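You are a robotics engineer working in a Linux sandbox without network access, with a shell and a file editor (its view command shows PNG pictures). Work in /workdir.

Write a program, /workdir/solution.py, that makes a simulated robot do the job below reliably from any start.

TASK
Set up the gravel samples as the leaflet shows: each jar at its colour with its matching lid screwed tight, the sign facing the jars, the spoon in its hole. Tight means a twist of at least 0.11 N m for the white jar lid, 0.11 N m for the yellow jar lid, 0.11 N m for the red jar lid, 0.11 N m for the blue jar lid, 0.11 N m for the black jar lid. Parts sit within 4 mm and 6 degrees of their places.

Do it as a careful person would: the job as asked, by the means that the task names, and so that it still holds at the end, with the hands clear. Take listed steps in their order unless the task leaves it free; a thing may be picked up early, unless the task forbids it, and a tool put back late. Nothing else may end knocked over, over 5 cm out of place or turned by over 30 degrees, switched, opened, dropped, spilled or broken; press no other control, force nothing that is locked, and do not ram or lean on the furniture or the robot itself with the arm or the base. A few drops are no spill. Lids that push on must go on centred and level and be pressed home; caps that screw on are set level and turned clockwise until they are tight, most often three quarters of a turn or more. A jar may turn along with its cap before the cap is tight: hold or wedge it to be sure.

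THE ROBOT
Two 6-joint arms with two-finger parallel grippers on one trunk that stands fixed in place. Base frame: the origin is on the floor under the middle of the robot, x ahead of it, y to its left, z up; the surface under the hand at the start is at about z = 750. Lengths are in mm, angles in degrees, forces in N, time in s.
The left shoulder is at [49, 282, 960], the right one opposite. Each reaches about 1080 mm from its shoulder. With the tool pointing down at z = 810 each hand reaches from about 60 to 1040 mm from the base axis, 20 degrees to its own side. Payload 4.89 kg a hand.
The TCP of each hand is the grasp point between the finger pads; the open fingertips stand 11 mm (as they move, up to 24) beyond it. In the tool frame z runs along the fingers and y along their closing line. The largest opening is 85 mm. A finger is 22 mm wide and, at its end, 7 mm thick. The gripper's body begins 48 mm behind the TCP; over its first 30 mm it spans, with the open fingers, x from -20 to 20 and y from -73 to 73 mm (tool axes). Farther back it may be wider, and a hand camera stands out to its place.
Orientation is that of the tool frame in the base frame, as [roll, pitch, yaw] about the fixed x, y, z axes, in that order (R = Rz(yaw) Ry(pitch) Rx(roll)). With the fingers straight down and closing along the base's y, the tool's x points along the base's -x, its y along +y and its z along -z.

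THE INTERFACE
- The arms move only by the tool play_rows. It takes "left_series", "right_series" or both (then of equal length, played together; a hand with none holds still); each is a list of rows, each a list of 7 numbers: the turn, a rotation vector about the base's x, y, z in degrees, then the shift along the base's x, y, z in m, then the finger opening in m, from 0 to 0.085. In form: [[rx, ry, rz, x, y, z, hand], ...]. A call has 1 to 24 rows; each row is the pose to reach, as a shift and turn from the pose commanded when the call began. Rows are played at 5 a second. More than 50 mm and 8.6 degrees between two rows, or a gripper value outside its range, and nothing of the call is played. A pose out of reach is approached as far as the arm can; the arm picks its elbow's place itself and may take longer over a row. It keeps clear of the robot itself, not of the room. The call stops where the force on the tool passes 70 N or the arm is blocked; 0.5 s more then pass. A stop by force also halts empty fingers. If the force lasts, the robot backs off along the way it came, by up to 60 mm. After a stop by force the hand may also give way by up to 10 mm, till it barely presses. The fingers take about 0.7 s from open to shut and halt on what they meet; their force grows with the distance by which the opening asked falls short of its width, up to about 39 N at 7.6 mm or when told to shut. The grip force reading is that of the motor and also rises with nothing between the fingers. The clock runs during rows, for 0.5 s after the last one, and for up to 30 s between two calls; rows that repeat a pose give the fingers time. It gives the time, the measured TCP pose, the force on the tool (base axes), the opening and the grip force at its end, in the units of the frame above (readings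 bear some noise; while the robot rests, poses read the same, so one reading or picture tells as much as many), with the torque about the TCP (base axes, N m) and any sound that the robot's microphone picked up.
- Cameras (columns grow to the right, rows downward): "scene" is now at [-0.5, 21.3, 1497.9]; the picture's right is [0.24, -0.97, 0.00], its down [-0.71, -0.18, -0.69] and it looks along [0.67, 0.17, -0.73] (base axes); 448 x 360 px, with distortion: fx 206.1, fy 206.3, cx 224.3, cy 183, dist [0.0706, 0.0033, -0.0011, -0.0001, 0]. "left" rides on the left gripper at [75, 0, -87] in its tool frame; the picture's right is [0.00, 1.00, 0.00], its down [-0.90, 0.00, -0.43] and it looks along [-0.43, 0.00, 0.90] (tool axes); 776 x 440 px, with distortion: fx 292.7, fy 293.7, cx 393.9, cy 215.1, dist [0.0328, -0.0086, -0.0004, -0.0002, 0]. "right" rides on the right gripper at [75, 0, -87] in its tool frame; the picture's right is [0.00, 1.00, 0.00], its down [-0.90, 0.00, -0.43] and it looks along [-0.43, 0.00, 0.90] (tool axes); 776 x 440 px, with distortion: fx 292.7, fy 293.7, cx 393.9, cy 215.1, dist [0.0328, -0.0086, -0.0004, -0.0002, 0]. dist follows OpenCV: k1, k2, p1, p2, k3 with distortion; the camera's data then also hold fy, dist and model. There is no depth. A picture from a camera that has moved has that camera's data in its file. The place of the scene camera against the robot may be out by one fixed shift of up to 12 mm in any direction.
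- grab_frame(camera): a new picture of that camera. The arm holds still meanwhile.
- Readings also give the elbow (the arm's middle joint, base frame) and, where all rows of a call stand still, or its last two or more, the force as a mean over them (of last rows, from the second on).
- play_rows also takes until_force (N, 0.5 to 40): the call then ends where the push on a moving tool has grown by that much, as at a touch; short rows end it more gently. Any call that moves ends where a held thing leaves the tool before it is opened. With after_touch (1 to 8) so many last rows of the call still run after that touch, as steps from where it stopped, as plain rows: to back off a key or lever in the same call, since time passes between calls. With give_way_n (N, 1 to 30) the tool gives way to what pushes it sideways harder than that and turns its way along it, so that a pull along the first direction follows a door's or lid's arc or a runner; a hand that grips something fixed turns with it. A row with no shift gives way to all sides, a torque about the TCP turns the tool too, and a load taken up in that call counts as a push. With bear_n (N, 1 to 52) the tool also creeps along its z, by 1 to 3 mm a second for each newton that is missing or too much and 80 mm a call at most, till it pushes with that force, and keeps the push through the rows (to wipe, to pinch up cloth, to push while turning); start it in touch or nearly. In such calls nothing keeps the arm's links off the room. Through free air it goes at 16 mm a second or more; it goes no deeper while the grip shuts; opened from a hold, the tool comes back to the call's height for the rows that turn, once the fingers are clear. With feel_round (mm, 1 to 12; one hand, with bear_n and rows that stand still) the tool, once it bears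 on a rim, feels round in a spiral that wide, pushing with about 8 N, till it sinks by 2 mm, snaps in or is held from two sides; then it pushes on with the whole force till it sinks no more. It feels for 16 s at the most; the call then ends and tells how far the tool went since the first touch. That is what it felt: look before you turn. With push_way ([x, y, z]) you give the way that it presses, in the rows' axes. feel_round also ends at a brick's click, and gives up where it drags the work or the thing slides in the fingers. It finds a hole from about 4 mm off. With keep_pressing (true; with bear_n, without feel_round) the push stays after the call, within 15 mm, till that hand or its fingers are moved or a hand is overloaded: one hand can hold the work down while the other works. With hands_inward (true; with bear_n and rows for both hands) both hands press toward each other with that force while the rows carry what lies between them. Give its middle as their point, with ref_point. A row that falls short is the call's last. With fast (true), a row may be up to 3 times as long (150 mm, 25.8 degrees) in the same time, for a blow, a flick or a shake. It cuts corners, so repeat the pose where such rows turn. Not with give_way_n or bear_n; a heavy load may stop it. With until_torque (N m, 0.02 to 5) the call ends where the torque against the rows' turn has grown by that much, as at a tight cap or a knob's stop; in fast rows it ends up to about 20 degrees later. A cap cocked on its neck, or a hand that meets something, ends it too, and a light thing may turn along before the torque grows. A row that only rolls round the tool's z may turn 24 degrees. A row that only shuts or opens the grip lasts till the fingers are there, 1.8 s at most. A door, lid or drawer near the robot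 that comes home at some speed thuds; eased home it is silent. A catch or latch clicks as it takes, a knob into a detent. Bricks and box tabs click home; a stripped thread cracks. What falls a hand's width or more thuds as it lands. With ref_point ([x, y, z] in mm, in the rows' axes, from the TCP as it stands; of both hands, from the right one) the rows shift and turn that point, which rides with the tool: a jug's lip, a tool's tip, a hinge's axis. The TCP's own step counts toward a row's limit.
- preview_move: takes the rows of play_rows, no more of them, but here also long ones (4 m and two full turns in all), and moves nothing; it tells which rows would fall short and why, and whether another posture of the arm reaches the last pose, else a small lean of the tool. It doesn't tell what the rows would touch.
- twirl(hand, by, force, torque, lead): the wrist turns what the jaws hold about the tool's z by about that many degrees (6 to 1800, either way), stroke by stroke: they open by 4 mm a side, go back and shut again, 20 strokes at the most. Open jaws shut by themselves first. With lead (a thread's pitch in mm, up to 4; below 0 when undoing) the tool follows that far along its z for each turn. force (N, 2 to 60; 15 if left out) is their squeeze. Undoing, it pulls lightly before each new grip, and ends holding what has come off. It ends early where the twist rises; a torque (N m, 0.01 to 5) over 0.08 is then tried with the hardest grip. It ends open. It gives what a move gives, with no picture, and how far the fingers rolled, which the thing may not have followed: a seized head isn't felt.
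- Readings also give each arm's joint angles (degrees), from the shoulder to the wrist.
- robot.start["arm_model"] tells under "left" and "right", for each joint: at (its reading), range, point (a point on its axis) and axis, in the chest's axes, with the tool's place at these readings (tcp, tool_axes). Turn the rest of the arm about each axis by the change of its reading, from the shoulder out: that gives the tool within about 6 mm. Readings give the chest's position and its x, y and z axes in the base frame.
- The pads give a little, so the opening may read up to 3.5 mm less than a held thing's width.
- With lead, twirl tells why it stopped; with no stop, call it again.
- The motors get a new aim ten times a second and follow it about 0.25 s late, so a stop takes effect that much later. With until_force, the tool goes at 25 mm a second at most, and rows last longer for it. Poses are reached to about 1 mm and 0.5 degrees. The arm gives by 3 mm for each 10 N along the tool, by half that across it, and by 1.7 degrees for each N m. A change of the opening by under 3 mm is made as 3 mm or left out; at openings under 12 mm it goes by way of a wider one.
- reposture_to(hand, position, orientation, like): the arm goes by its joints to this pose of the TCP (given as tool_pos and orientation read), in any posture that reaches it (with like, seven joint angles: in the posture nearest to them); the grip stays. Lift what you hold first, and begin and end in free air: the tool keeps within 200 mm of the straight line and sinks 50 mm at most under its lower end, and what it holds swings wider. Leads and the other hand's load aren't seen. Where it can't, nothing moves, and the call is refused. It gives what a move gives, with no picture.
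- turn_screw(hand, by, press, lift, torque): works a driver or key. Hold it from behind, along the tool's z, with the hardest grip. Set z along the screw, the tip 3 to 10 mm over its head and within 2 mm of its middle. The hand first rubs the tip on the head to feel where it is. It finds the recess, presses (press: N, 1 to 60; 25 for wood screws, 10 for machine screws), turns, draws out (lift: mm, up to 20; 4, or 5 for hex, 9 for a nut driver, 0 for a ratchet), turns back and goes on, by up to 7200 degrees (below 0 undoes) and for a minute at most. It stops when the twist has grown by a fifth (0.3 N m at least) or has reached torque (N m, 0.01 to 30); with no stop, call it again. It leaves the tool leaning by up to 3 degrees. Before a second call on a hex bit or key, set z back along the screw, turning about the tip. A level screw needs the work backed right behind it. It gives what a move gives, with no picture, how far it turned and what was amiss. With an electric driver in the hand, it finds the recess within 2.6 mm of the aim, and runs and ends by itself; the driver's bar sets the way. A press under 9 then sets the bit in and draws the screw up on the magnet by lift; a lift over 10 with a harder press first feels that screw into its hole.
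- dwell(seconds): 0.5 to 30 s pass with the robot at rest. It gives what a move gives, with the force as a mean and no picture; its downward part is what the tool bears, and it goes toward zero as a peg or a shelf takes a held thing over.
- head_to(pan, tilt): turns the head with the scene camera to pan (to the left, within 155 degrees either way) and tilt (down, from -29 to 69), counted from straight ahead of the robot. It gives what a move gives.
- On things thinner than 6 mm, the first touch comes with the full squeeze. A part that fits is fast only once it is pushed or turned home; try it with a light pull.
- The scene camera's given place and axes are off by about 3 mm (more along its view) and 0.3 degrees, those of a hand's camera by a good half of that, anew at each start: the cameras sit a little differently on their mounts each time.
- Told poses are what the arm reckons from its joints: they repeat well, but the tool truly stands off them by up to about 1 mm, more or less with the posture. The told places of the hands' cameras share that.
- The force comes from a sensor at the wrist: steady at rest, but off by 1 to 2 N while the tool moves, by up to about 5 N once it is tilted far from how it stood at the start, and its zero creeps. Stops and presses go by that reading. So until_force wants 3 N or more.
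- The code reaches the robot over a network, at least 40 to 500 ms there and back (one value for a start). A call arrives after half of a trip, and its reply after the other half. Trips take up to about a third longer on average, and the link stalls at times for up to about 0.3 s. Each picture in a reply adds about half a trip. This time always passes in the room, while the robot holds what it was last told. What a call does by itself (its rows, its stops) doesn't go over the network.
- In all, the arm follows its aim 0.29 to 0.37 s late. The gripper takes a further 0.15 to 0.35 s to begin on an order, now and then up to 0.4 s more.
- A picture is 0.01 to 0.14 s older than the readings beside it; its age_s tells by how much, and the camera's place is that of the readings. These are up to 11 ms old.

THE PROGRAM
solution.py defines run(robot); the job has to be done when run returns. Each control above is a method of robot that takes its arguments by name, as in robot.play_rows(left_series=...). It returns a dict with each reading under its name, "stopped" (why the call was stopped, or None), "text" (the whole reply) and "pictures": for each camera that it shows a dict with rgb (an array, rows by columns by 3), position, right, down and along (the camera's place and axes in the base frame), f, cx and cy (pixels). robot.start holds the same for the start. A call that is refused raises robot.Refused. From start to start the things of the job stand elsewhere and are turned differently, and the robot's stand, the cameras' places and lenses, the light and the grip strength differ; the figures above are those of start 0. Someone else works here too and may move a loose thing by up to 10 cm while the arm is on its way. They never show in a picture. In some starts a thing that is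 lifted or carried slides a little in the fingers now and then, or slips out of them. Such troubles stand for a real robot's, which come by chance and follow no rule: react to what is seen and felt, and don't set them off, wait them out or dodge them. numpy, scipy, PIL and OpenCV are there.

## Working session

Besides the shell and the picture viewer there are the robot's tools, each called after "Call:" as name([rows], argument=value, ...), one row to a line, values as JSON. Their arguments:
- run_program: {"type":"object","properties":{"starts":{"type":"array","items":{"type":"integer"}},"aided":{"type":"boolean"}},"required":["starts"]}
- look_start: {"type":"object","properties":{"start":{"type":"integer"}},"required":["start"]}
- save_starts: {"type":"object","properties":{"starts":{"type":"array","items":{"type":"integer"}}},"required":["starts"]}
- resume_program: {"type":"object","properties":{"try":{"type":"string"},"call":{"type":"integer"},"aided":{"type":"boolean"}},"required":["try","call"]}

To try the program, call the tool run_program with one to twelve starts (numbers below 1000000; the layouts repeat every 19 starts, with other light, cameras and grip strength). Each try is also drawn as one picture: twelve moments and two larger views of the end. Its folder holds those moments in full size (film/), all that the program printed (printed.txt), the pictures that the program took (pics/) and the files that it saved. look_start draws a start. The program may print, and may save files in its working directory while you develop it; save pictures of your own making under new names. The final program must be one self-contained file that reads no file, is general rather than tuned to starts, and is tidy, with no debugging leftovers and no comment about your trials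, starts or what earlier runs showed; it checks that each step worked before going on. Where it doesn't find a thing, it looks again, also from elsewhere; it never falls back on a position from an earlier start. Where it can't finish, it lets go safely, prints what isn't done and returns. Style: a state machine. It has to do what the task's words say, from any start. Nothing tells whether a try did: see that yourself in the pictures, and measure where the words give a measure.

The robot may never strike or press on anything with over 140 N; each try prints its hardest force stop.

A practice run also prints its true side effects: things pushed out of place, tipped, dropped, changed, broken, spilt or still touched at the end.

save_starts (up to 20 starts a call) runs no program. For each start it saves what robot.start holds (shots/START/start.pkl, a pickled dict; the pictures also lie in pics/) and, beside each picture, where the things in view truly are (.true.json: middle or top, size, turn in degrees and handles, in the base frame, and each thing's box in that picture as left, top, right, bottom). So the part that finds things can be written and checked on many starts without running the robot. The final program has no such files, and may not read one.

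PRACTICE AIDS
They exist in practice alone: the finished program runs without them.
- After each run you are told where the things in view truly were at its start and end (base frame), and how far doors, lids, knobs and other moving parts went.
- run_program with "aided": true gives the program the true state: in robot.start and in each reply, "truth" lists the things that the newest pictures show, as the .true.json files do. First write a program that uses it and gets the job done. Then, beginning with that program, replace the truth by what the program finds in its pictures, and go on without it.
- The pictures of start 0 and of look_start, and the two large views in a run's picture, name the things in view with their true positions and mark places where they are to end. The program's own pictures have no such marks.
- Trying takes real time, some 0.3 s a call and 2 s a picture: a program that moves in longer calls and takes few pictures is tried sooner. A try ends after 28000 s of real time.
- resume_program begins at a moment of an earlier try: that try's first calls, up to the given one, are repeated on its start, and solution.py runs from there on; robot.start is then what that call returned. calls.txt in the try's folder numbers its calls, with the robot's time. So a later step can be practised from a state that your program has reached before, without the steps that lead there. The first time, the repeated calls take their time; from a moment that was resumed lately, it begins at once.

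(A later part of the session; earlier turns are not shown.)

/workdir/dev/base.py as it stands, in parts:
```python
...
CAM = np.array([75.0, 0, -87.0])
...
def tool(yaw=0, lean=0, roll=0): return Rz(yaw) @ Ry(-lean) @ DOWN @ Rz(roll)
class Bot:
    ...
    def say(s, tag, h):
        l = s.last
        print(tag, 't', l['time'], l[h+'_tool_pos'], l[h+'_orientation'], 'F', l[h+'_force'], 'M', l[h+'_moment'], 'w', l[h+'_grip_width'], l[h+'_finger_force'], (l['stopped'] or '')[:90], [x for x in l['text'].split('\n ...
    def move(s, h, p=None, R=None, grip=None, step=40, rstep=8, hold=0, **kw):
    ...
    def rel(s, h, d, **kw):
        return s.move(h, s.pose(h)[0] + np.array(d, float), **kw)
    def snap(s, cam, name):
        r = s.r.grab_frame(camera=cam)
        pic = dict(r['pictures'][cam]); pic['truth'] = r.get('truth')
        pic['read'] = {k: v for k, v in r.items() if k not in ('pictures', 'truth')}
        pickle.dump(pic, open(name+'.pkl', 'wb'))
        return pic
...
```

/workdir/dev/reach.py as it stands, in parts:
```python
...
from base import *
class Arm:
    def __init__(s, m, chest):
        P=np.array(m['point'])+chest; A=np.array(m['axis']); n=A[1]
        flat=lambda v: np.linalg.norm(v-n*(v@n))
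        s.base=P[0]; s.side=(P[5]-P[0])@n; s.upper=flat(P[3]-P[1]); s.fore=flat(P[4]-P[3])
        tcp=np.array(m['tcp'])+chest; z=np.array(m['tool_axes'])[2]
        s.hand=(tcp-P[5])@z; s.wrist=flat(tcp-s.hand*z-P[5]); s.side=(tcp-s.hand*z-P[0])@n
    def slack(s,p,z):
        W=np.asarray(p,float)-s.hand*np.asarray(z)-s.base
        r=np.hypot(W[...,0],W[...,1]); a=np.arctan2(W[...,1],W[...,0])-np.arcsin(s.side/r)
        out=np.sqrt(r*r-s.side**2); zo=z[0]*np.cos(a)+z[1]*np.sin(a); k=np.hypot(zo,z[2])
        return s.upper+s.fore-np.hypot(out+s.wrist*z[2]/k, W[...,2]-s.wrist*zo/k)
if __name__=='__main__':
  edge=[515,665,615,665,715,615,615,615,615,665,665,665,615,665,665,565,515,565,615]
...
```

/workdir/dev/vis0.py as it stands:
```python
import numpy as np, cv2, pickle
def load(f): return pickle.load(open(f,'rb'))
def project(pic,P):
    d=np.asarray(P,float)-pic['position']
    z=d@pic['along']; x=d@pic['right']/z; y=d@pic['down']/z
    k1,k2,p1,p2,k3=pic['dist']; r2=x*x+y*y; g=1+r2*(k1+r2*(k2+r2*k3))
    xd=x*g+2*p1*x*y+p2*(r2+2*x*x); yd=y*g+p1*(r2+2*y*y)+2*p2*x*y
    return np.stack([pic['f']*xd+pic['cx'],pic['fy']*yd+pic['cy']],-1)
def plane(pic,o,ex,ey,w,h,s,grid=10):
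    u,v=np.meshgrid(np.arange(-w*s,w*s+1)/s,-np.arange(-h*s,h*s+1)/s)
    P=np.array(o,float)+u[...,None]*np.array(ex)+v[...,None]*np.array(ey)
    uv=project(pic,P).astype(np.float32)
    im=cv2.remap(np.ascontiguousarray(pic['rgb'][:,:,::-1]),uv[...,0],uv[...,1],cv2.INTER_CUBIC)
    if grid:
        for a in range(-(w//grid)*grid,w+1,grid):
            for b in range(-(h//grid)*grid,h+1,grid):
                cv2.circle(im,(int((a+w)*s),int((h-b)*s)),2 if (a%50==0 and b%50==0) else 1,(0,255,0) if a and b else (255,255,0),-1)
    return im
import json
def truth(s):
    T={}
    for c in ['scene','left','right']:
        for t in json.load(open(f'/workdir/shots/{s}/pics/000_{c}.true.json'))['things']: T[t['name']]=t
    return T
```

View /workdir/pics/a.png

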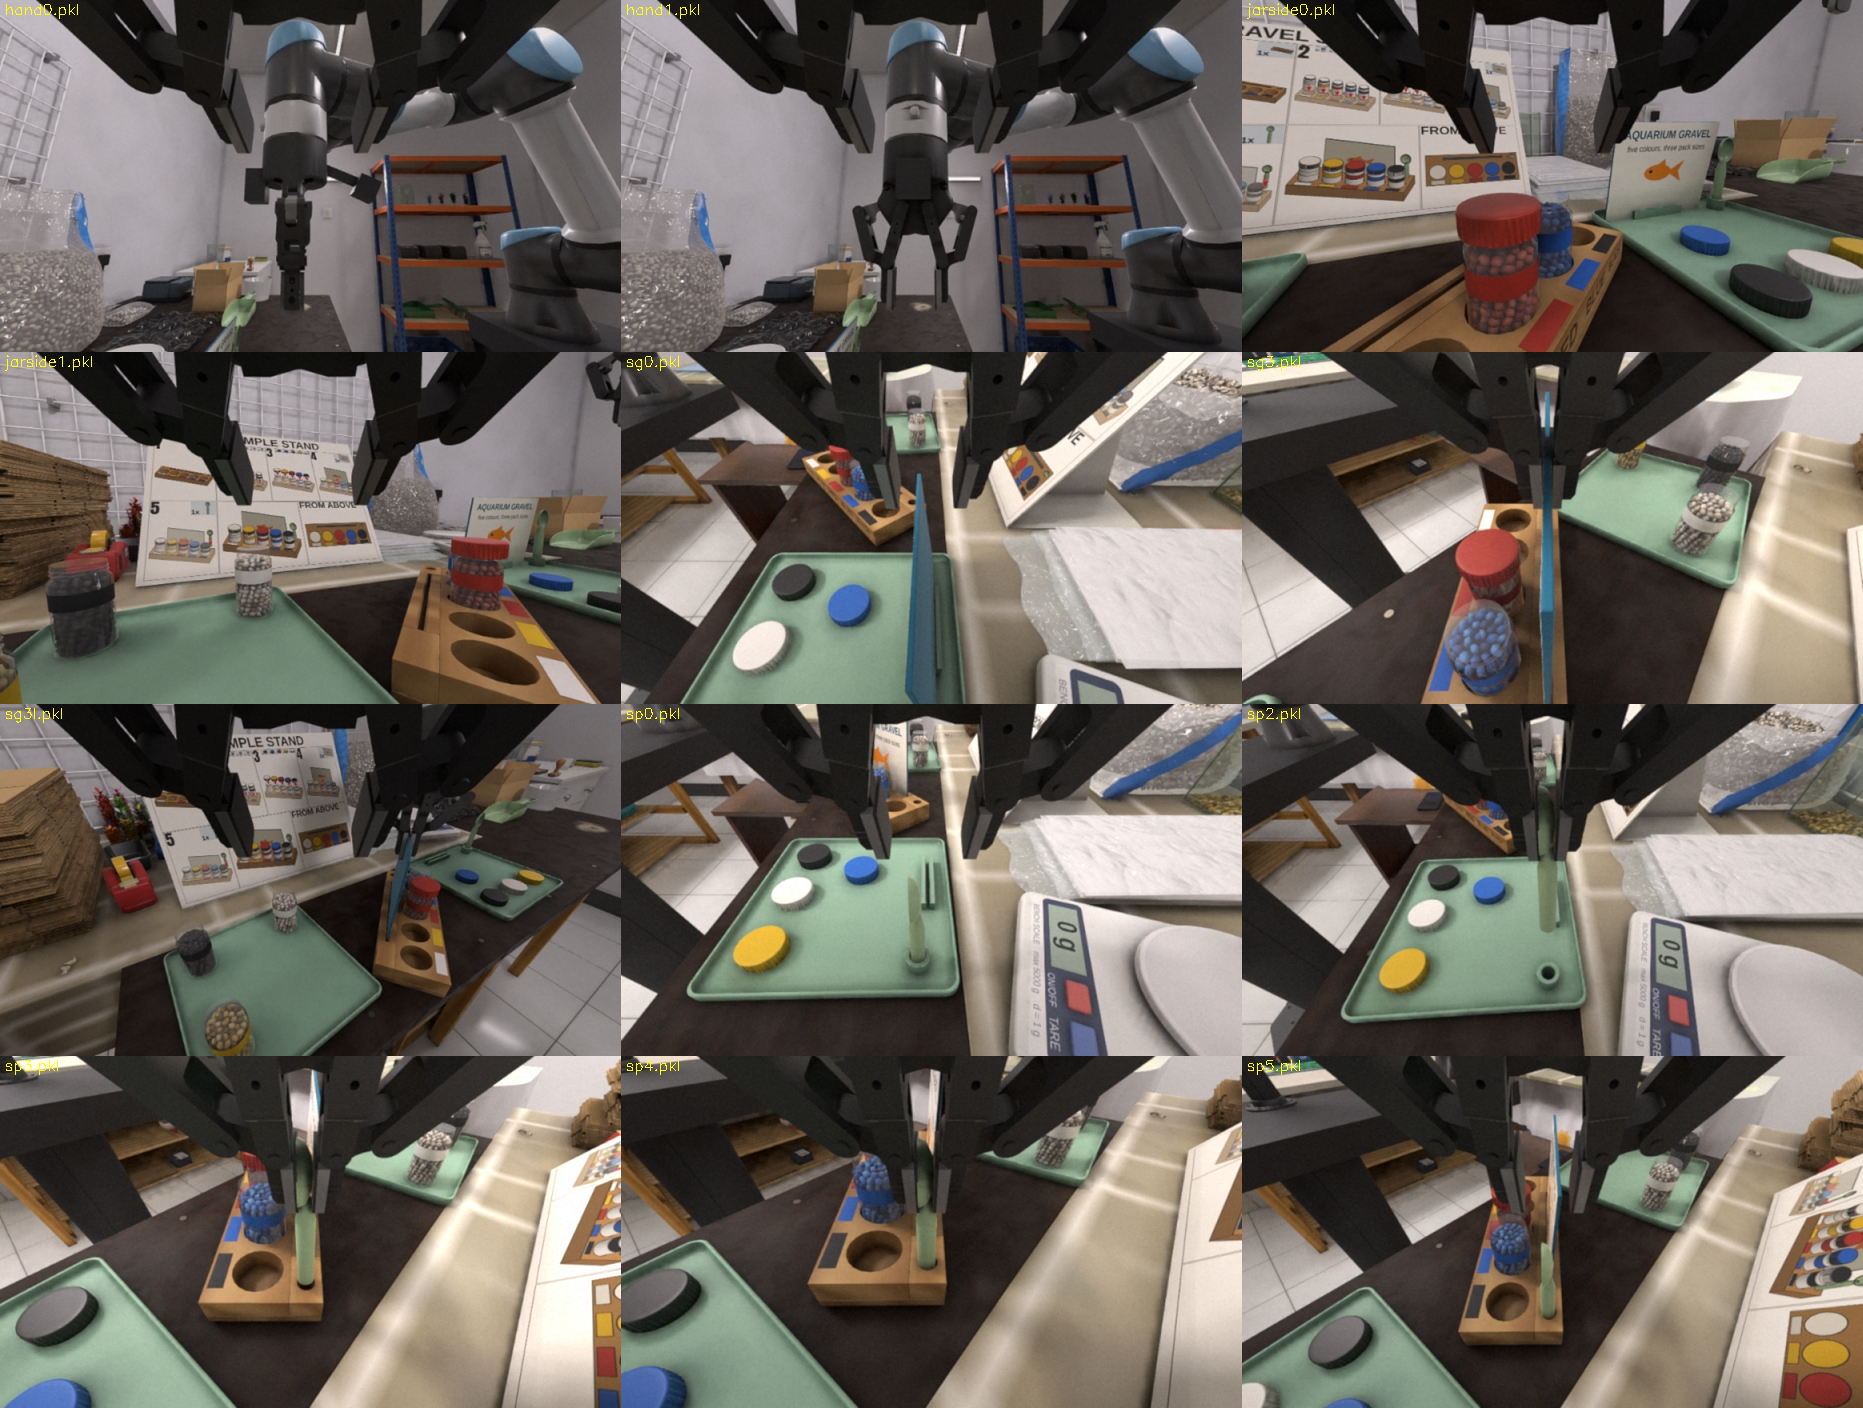

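```bash
cd /workdir; python3 - <<'E'
import sys; sys.path.insert(0,'dev')
from vis0 import *
R='runs/008_start0/'
for n in 'jarside1 sg0 sg1 sg2 sg3l sp0 sp1 sp2 sp3'.split():
    T={t['name']:t for t in load(R+n+'.pkl')['truth']}
    print(n,[(k,T[k]['centre'],T[k]['yaw'],T[k]['tilt']) for k in('white jar lid','gravel sign') if k in T])
def side(pic,o,w,h,s):
    d=np.array(o)-pic['position']; d[2]=0; d/=np.linalg.norm(d)
    return plane(pic,o,[d[1],-d[0],0],[0,0,1],w,h,s)
g=lambda im,k: (255*(im/255.)**k).astype(np.uint8)
a=g(plane(load(R+'hand0.pkl'),[640.1,-60.2,1010.5],[-1,0,0],[0,0,1],100,85,4),.6)
b=g(plane(load(R+'hand1.pkl'),[640.4,-50,1009.6],[-1,0,0],[0,0,1],85,85,4),.6)
c=plane(load('runs/003_start0/spoon0.pkl'),[745,-252,804],[0,-1,0],[0,0,1],20,56,6)
d=plane(load('runs/003_start0/spoon1.pkl'),[745,-252,804],[1,0,0],[0,0,1],20,56,6)
pad=lambda im,H: cv2.copyMakeBorder(im,0,H-im.shape[0],0,0,0)
top=np.hstack([a,b,pad(c,681),pad(d,681)])
def crop(f,o,zs,r,rad=90,k=4):
    pic=load(f); im=cv2.resize(np.ascontiguousarray(pic['rgb'][:,:,::-1]),None,fx=k,fy=k,interpolation=cv2.INTER_CUBIC)
    im=g(im,.8)
    dd=pic['position']-np.array(o); dd[2]=0; dd/=np.linalg.norm(dd); t=np.array([dd[1],-dd[0],0])
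    for z in zs:
        for v in (dd,t,-t):
            u=(project(pic,np.array(o)+[0,0,z]+v*r)+.5)*k; cv2.circle(im,tuple(int(x) for x in u),2,(0,255,255),-1)
    u=(project(pic,np.array(o)+[0,0,35])*k).astype(int)
    return cv2.getRectSubPix(im,(490,560),(float(u[0]),float(u[1])))[::-1,::-1]
bot=np.hstack([crop(R+'jarside0.pkl',[629,80,758],range(0,71,10),19),crop(R+'jarside1.pkl',[728,270,754],range(0,71,10),19,k=5),crop('runs/004_start0/bluej0.pkl',[605,258,754],range(0,71,10),19),crop('runs/004_start0/redj3.pkl',[629.5,80.4,783.6],range(0,71,10),19,k=3)])
W=max(top.shape[1],bot.shape[1]); f=lambda im: cv2.copyMakeBorder(im,0,0,0,W-im.shape[1],0)
cv2.imwrite('pics/a.png',np.vstack([f(top),f(bot)]))
E
```

```text
jarside1 [('white jar lid', [602.0, -170.0, 761.0], -90.0, 0), ('gravel sign', [749.0, -150.0, 816.0], -90.0, 6)]
sg0 [('white jar lid', [602.0, -170.0, 761.0], -90.0, 0), ('gravel sign', [749.0, -150.0, 816.0], -90.0, 6)]
sg1 [('white jar lid', [602.0, -170.0, 761.0], -90.0, 0), ('gravel sign', [749.0, -150.0, 816.0], -90.0, 6)]
sg2 [('white jar lid', [595.0, -171.0, 761.0], -90.0, 0), ('gravel sign', [746.0, -150.0, 906.0], -90.0, 0)]
sg3l [('white jar lid', [595.0, -171.0, 761.0], -90.0, 0), ('gravel sign', [658.0, 105.0, 845.0], -50.0, 0)]
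sp0 [('white jar lid', [595.0, -171.0, 761.0], -90.0, 0), ('gravel sign', [661.0, 107.0, 820.0], -50.0, 4)]
sp1 [('white jar lid', [595.0, -171.0, 761.0], -90.0, 0), ('gravel sign', [661.0, 107.0, 820.0], -50.0, 4)]
sp2 [('white jar lid', [601.0, -175.0, 761.0], -88.0, 0), ('gravel sign', [661.0, 107.0, 820.0], -50.0, 4)]
sp3 [('white jar lid', [601.0, -175.0, 761.0], -88.0, 0), ('gravel sign', [661.0, 107.0, 820.0], -50.0, 4)]
```

View /workdir/pics/a.png

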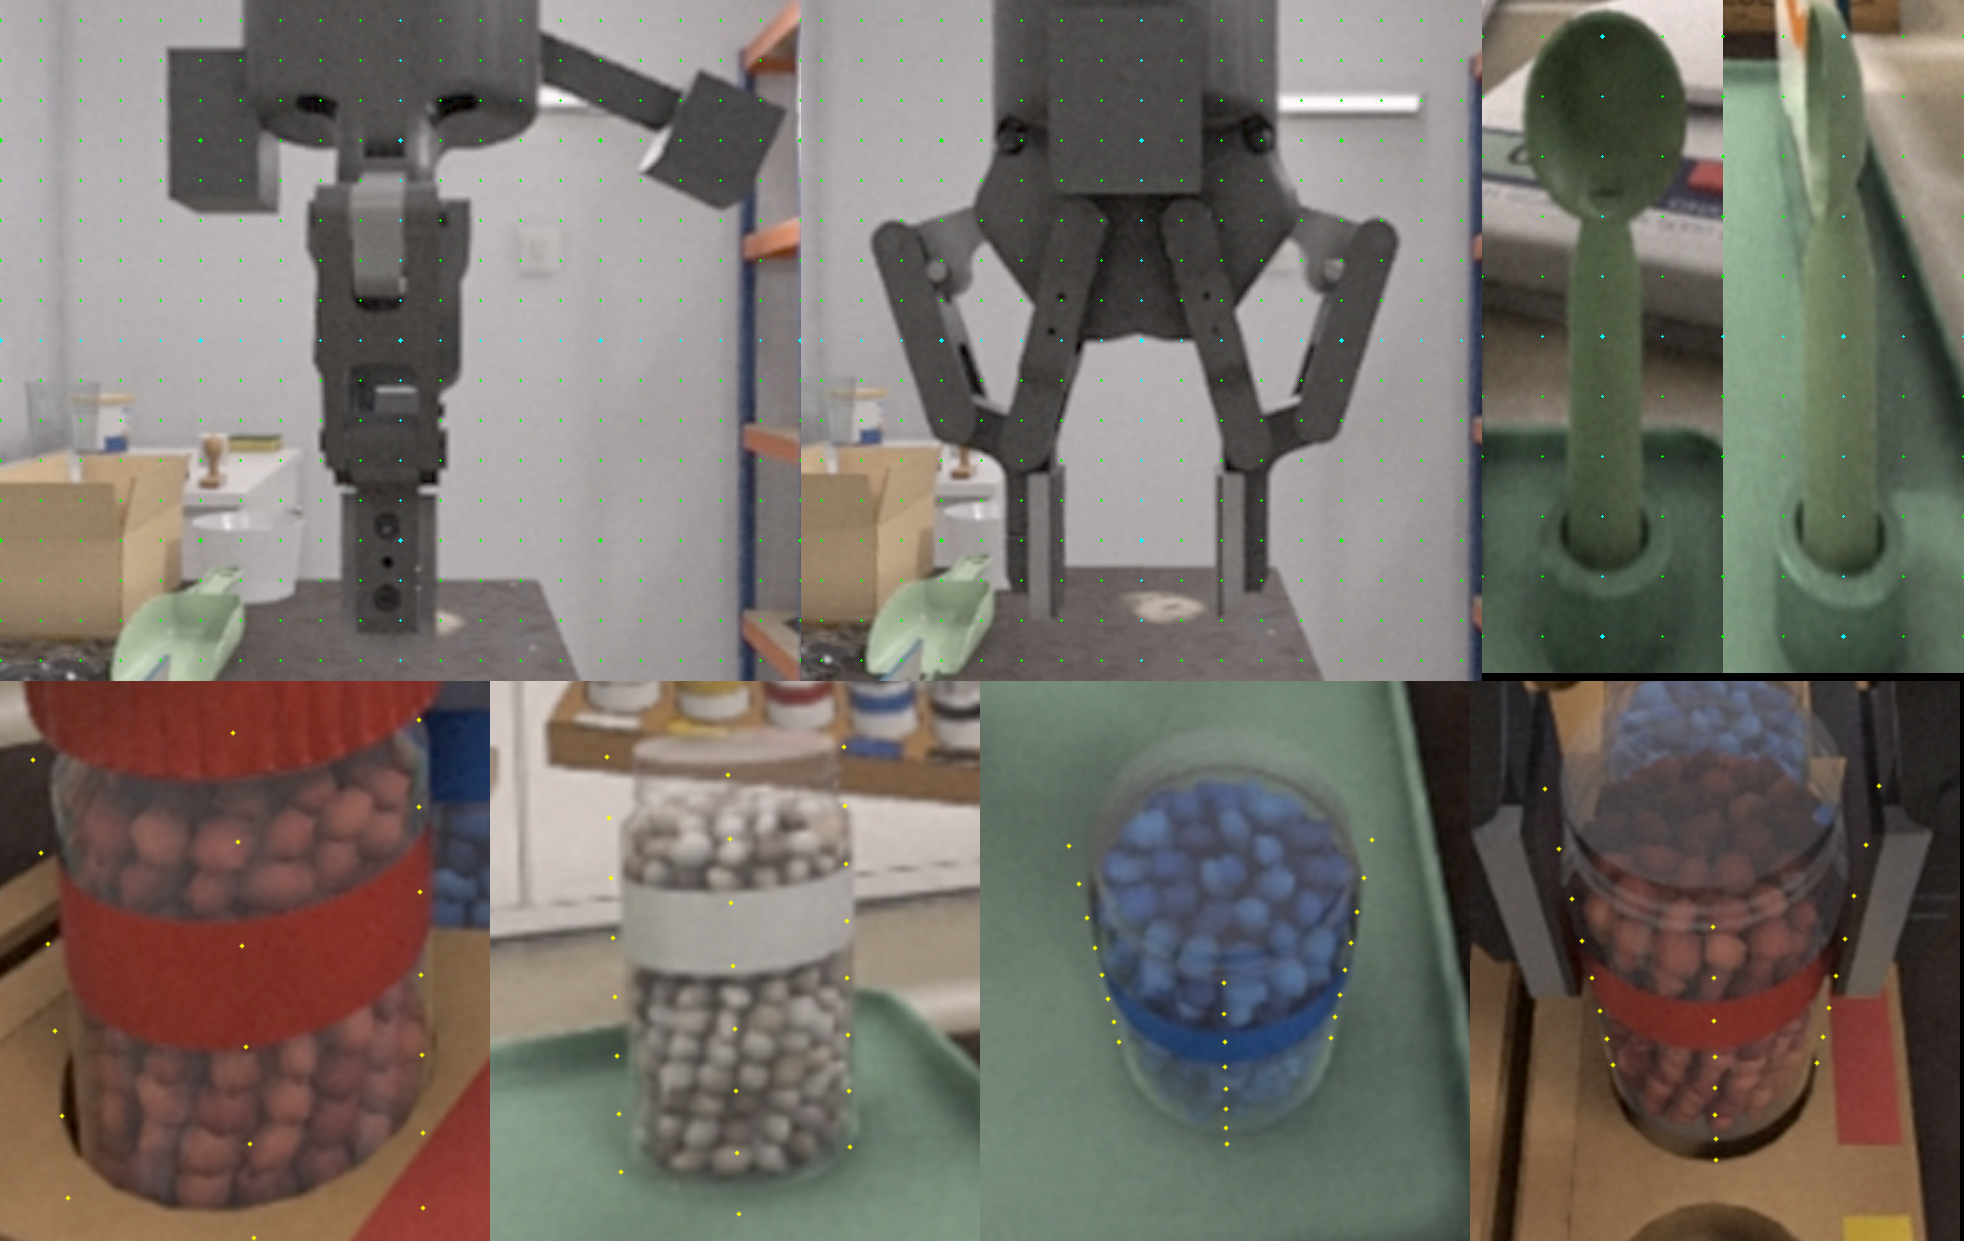

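```bash
cd /workdir; python3 - <<'E'
s=open('dev/reach.py').read()
open('dev/arm0.py','w').write(s[s.index('class Arm'):s.index("if __name__")])
E
cat > dev/e5.py <<'E'
def run(robot):
    b = Bot(robot); T = {t['name']: t for t in robot.start['truth']}
    A = {h: Arm(robot.start['arm_model'][h], robot.start['chest position']) for h in ('left', 'right')}
    def go(h, p, R, name, grip=85):
        p = np.array(p, float)
        while A[h].slack(p, R[:, 2]) < 6:
            d = (p - A[h].base) * [1, 1, 0]; p -= 2 * d / np.linalg.norm(d)
        b.move(h, p, R, grip=grip, step=48, rstep=8.5, hold=1)
        if name: b.say(name, h); b.snap(h, name)
    def cam(h, at, dist, yaw, lean, name, off=12):
        R = tool(yaw, lean); v = R @ np.array([-np.sin(np.radians(off)), 0, np.cos(np.radians(off))])
        go(h, np.array(at, float) - v * dist - R @ CAM, R, name)
    go('left', [560, 250, 1130], tool(0, 20), 'surveyL'); go('right', [560, -200, 1130], tool(0, 20), 'surveyR')
    go('right', [550, -400, 1000], tool(0), None)
    c = T['wooden sample stand']['centre']; lt = T['lid tray']['centre']; jt = T['red gravel jar']['centre']
    for h, s in (('left', -1), ('right', 1)):
        for k, (a, l) in enumerate([(-60, 0), (0, 0), (60, 0), (120, 0), (70, 20)]):
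            cam(h, [c[0], c[1], 778], 235, a * s, l, f'cal{h}{k}', off=15)
        if h == 'left':
            cam(h, [lt[0] - 60, (lt[1] + jt[1]) / 2, 750], 400, -90, 0, 'gap')
            cam(h, [jt[0], jt[1], 790], 330, -90, 0, 'jars')
            for k in ('white', 'black', 'yellow', 'red', 'blue'):
                j = T[k + ' gravel jar']['centre']; p = [j[0], j[1], 860]
                go(h, p, tool(-90) if A[h].slack(p, [0, 0, -1]) > 40 else tool(-20, 15), 'jar_' + k, 62)
            go(h, [550, 400, 1000], tool(0), None)
    cam(h, [lt[0] - 30, lt[1], 767], 300, 0, 0, 'lids')
    for k in ('black', 'blue', 'red', 'yellow', 'white'):
        j = T[k + ' jar lid']['centre']; go(h, [j[0], j[1], 820], tool(20), 'lid_' + k, 58)
    sg = T['gravel sign']['centre']; sp = T['green sample spoon']['centre']
    b.rel(h, [0, 0, 80])
    cam(h, [sg[0], sg[1] - 30, 810], 215, 0, 40, 'sign0')
    cam(h, [sp[0], sp[1], 806], 180, 0, 40, 'spoon0')
    b.rel(h, [0, 0, 40])
    go(h, [sg[0], sg[1], 925], tool(90, 25), 'sign1', 50)
    go(h, [sp[0], sp[1] - 15, 915], tool(90, 25), 'spoon1', 50)
E
cat dev/base.py dev/arm0.py dev/e5.py > solution.py
```

```text
(no output)
```

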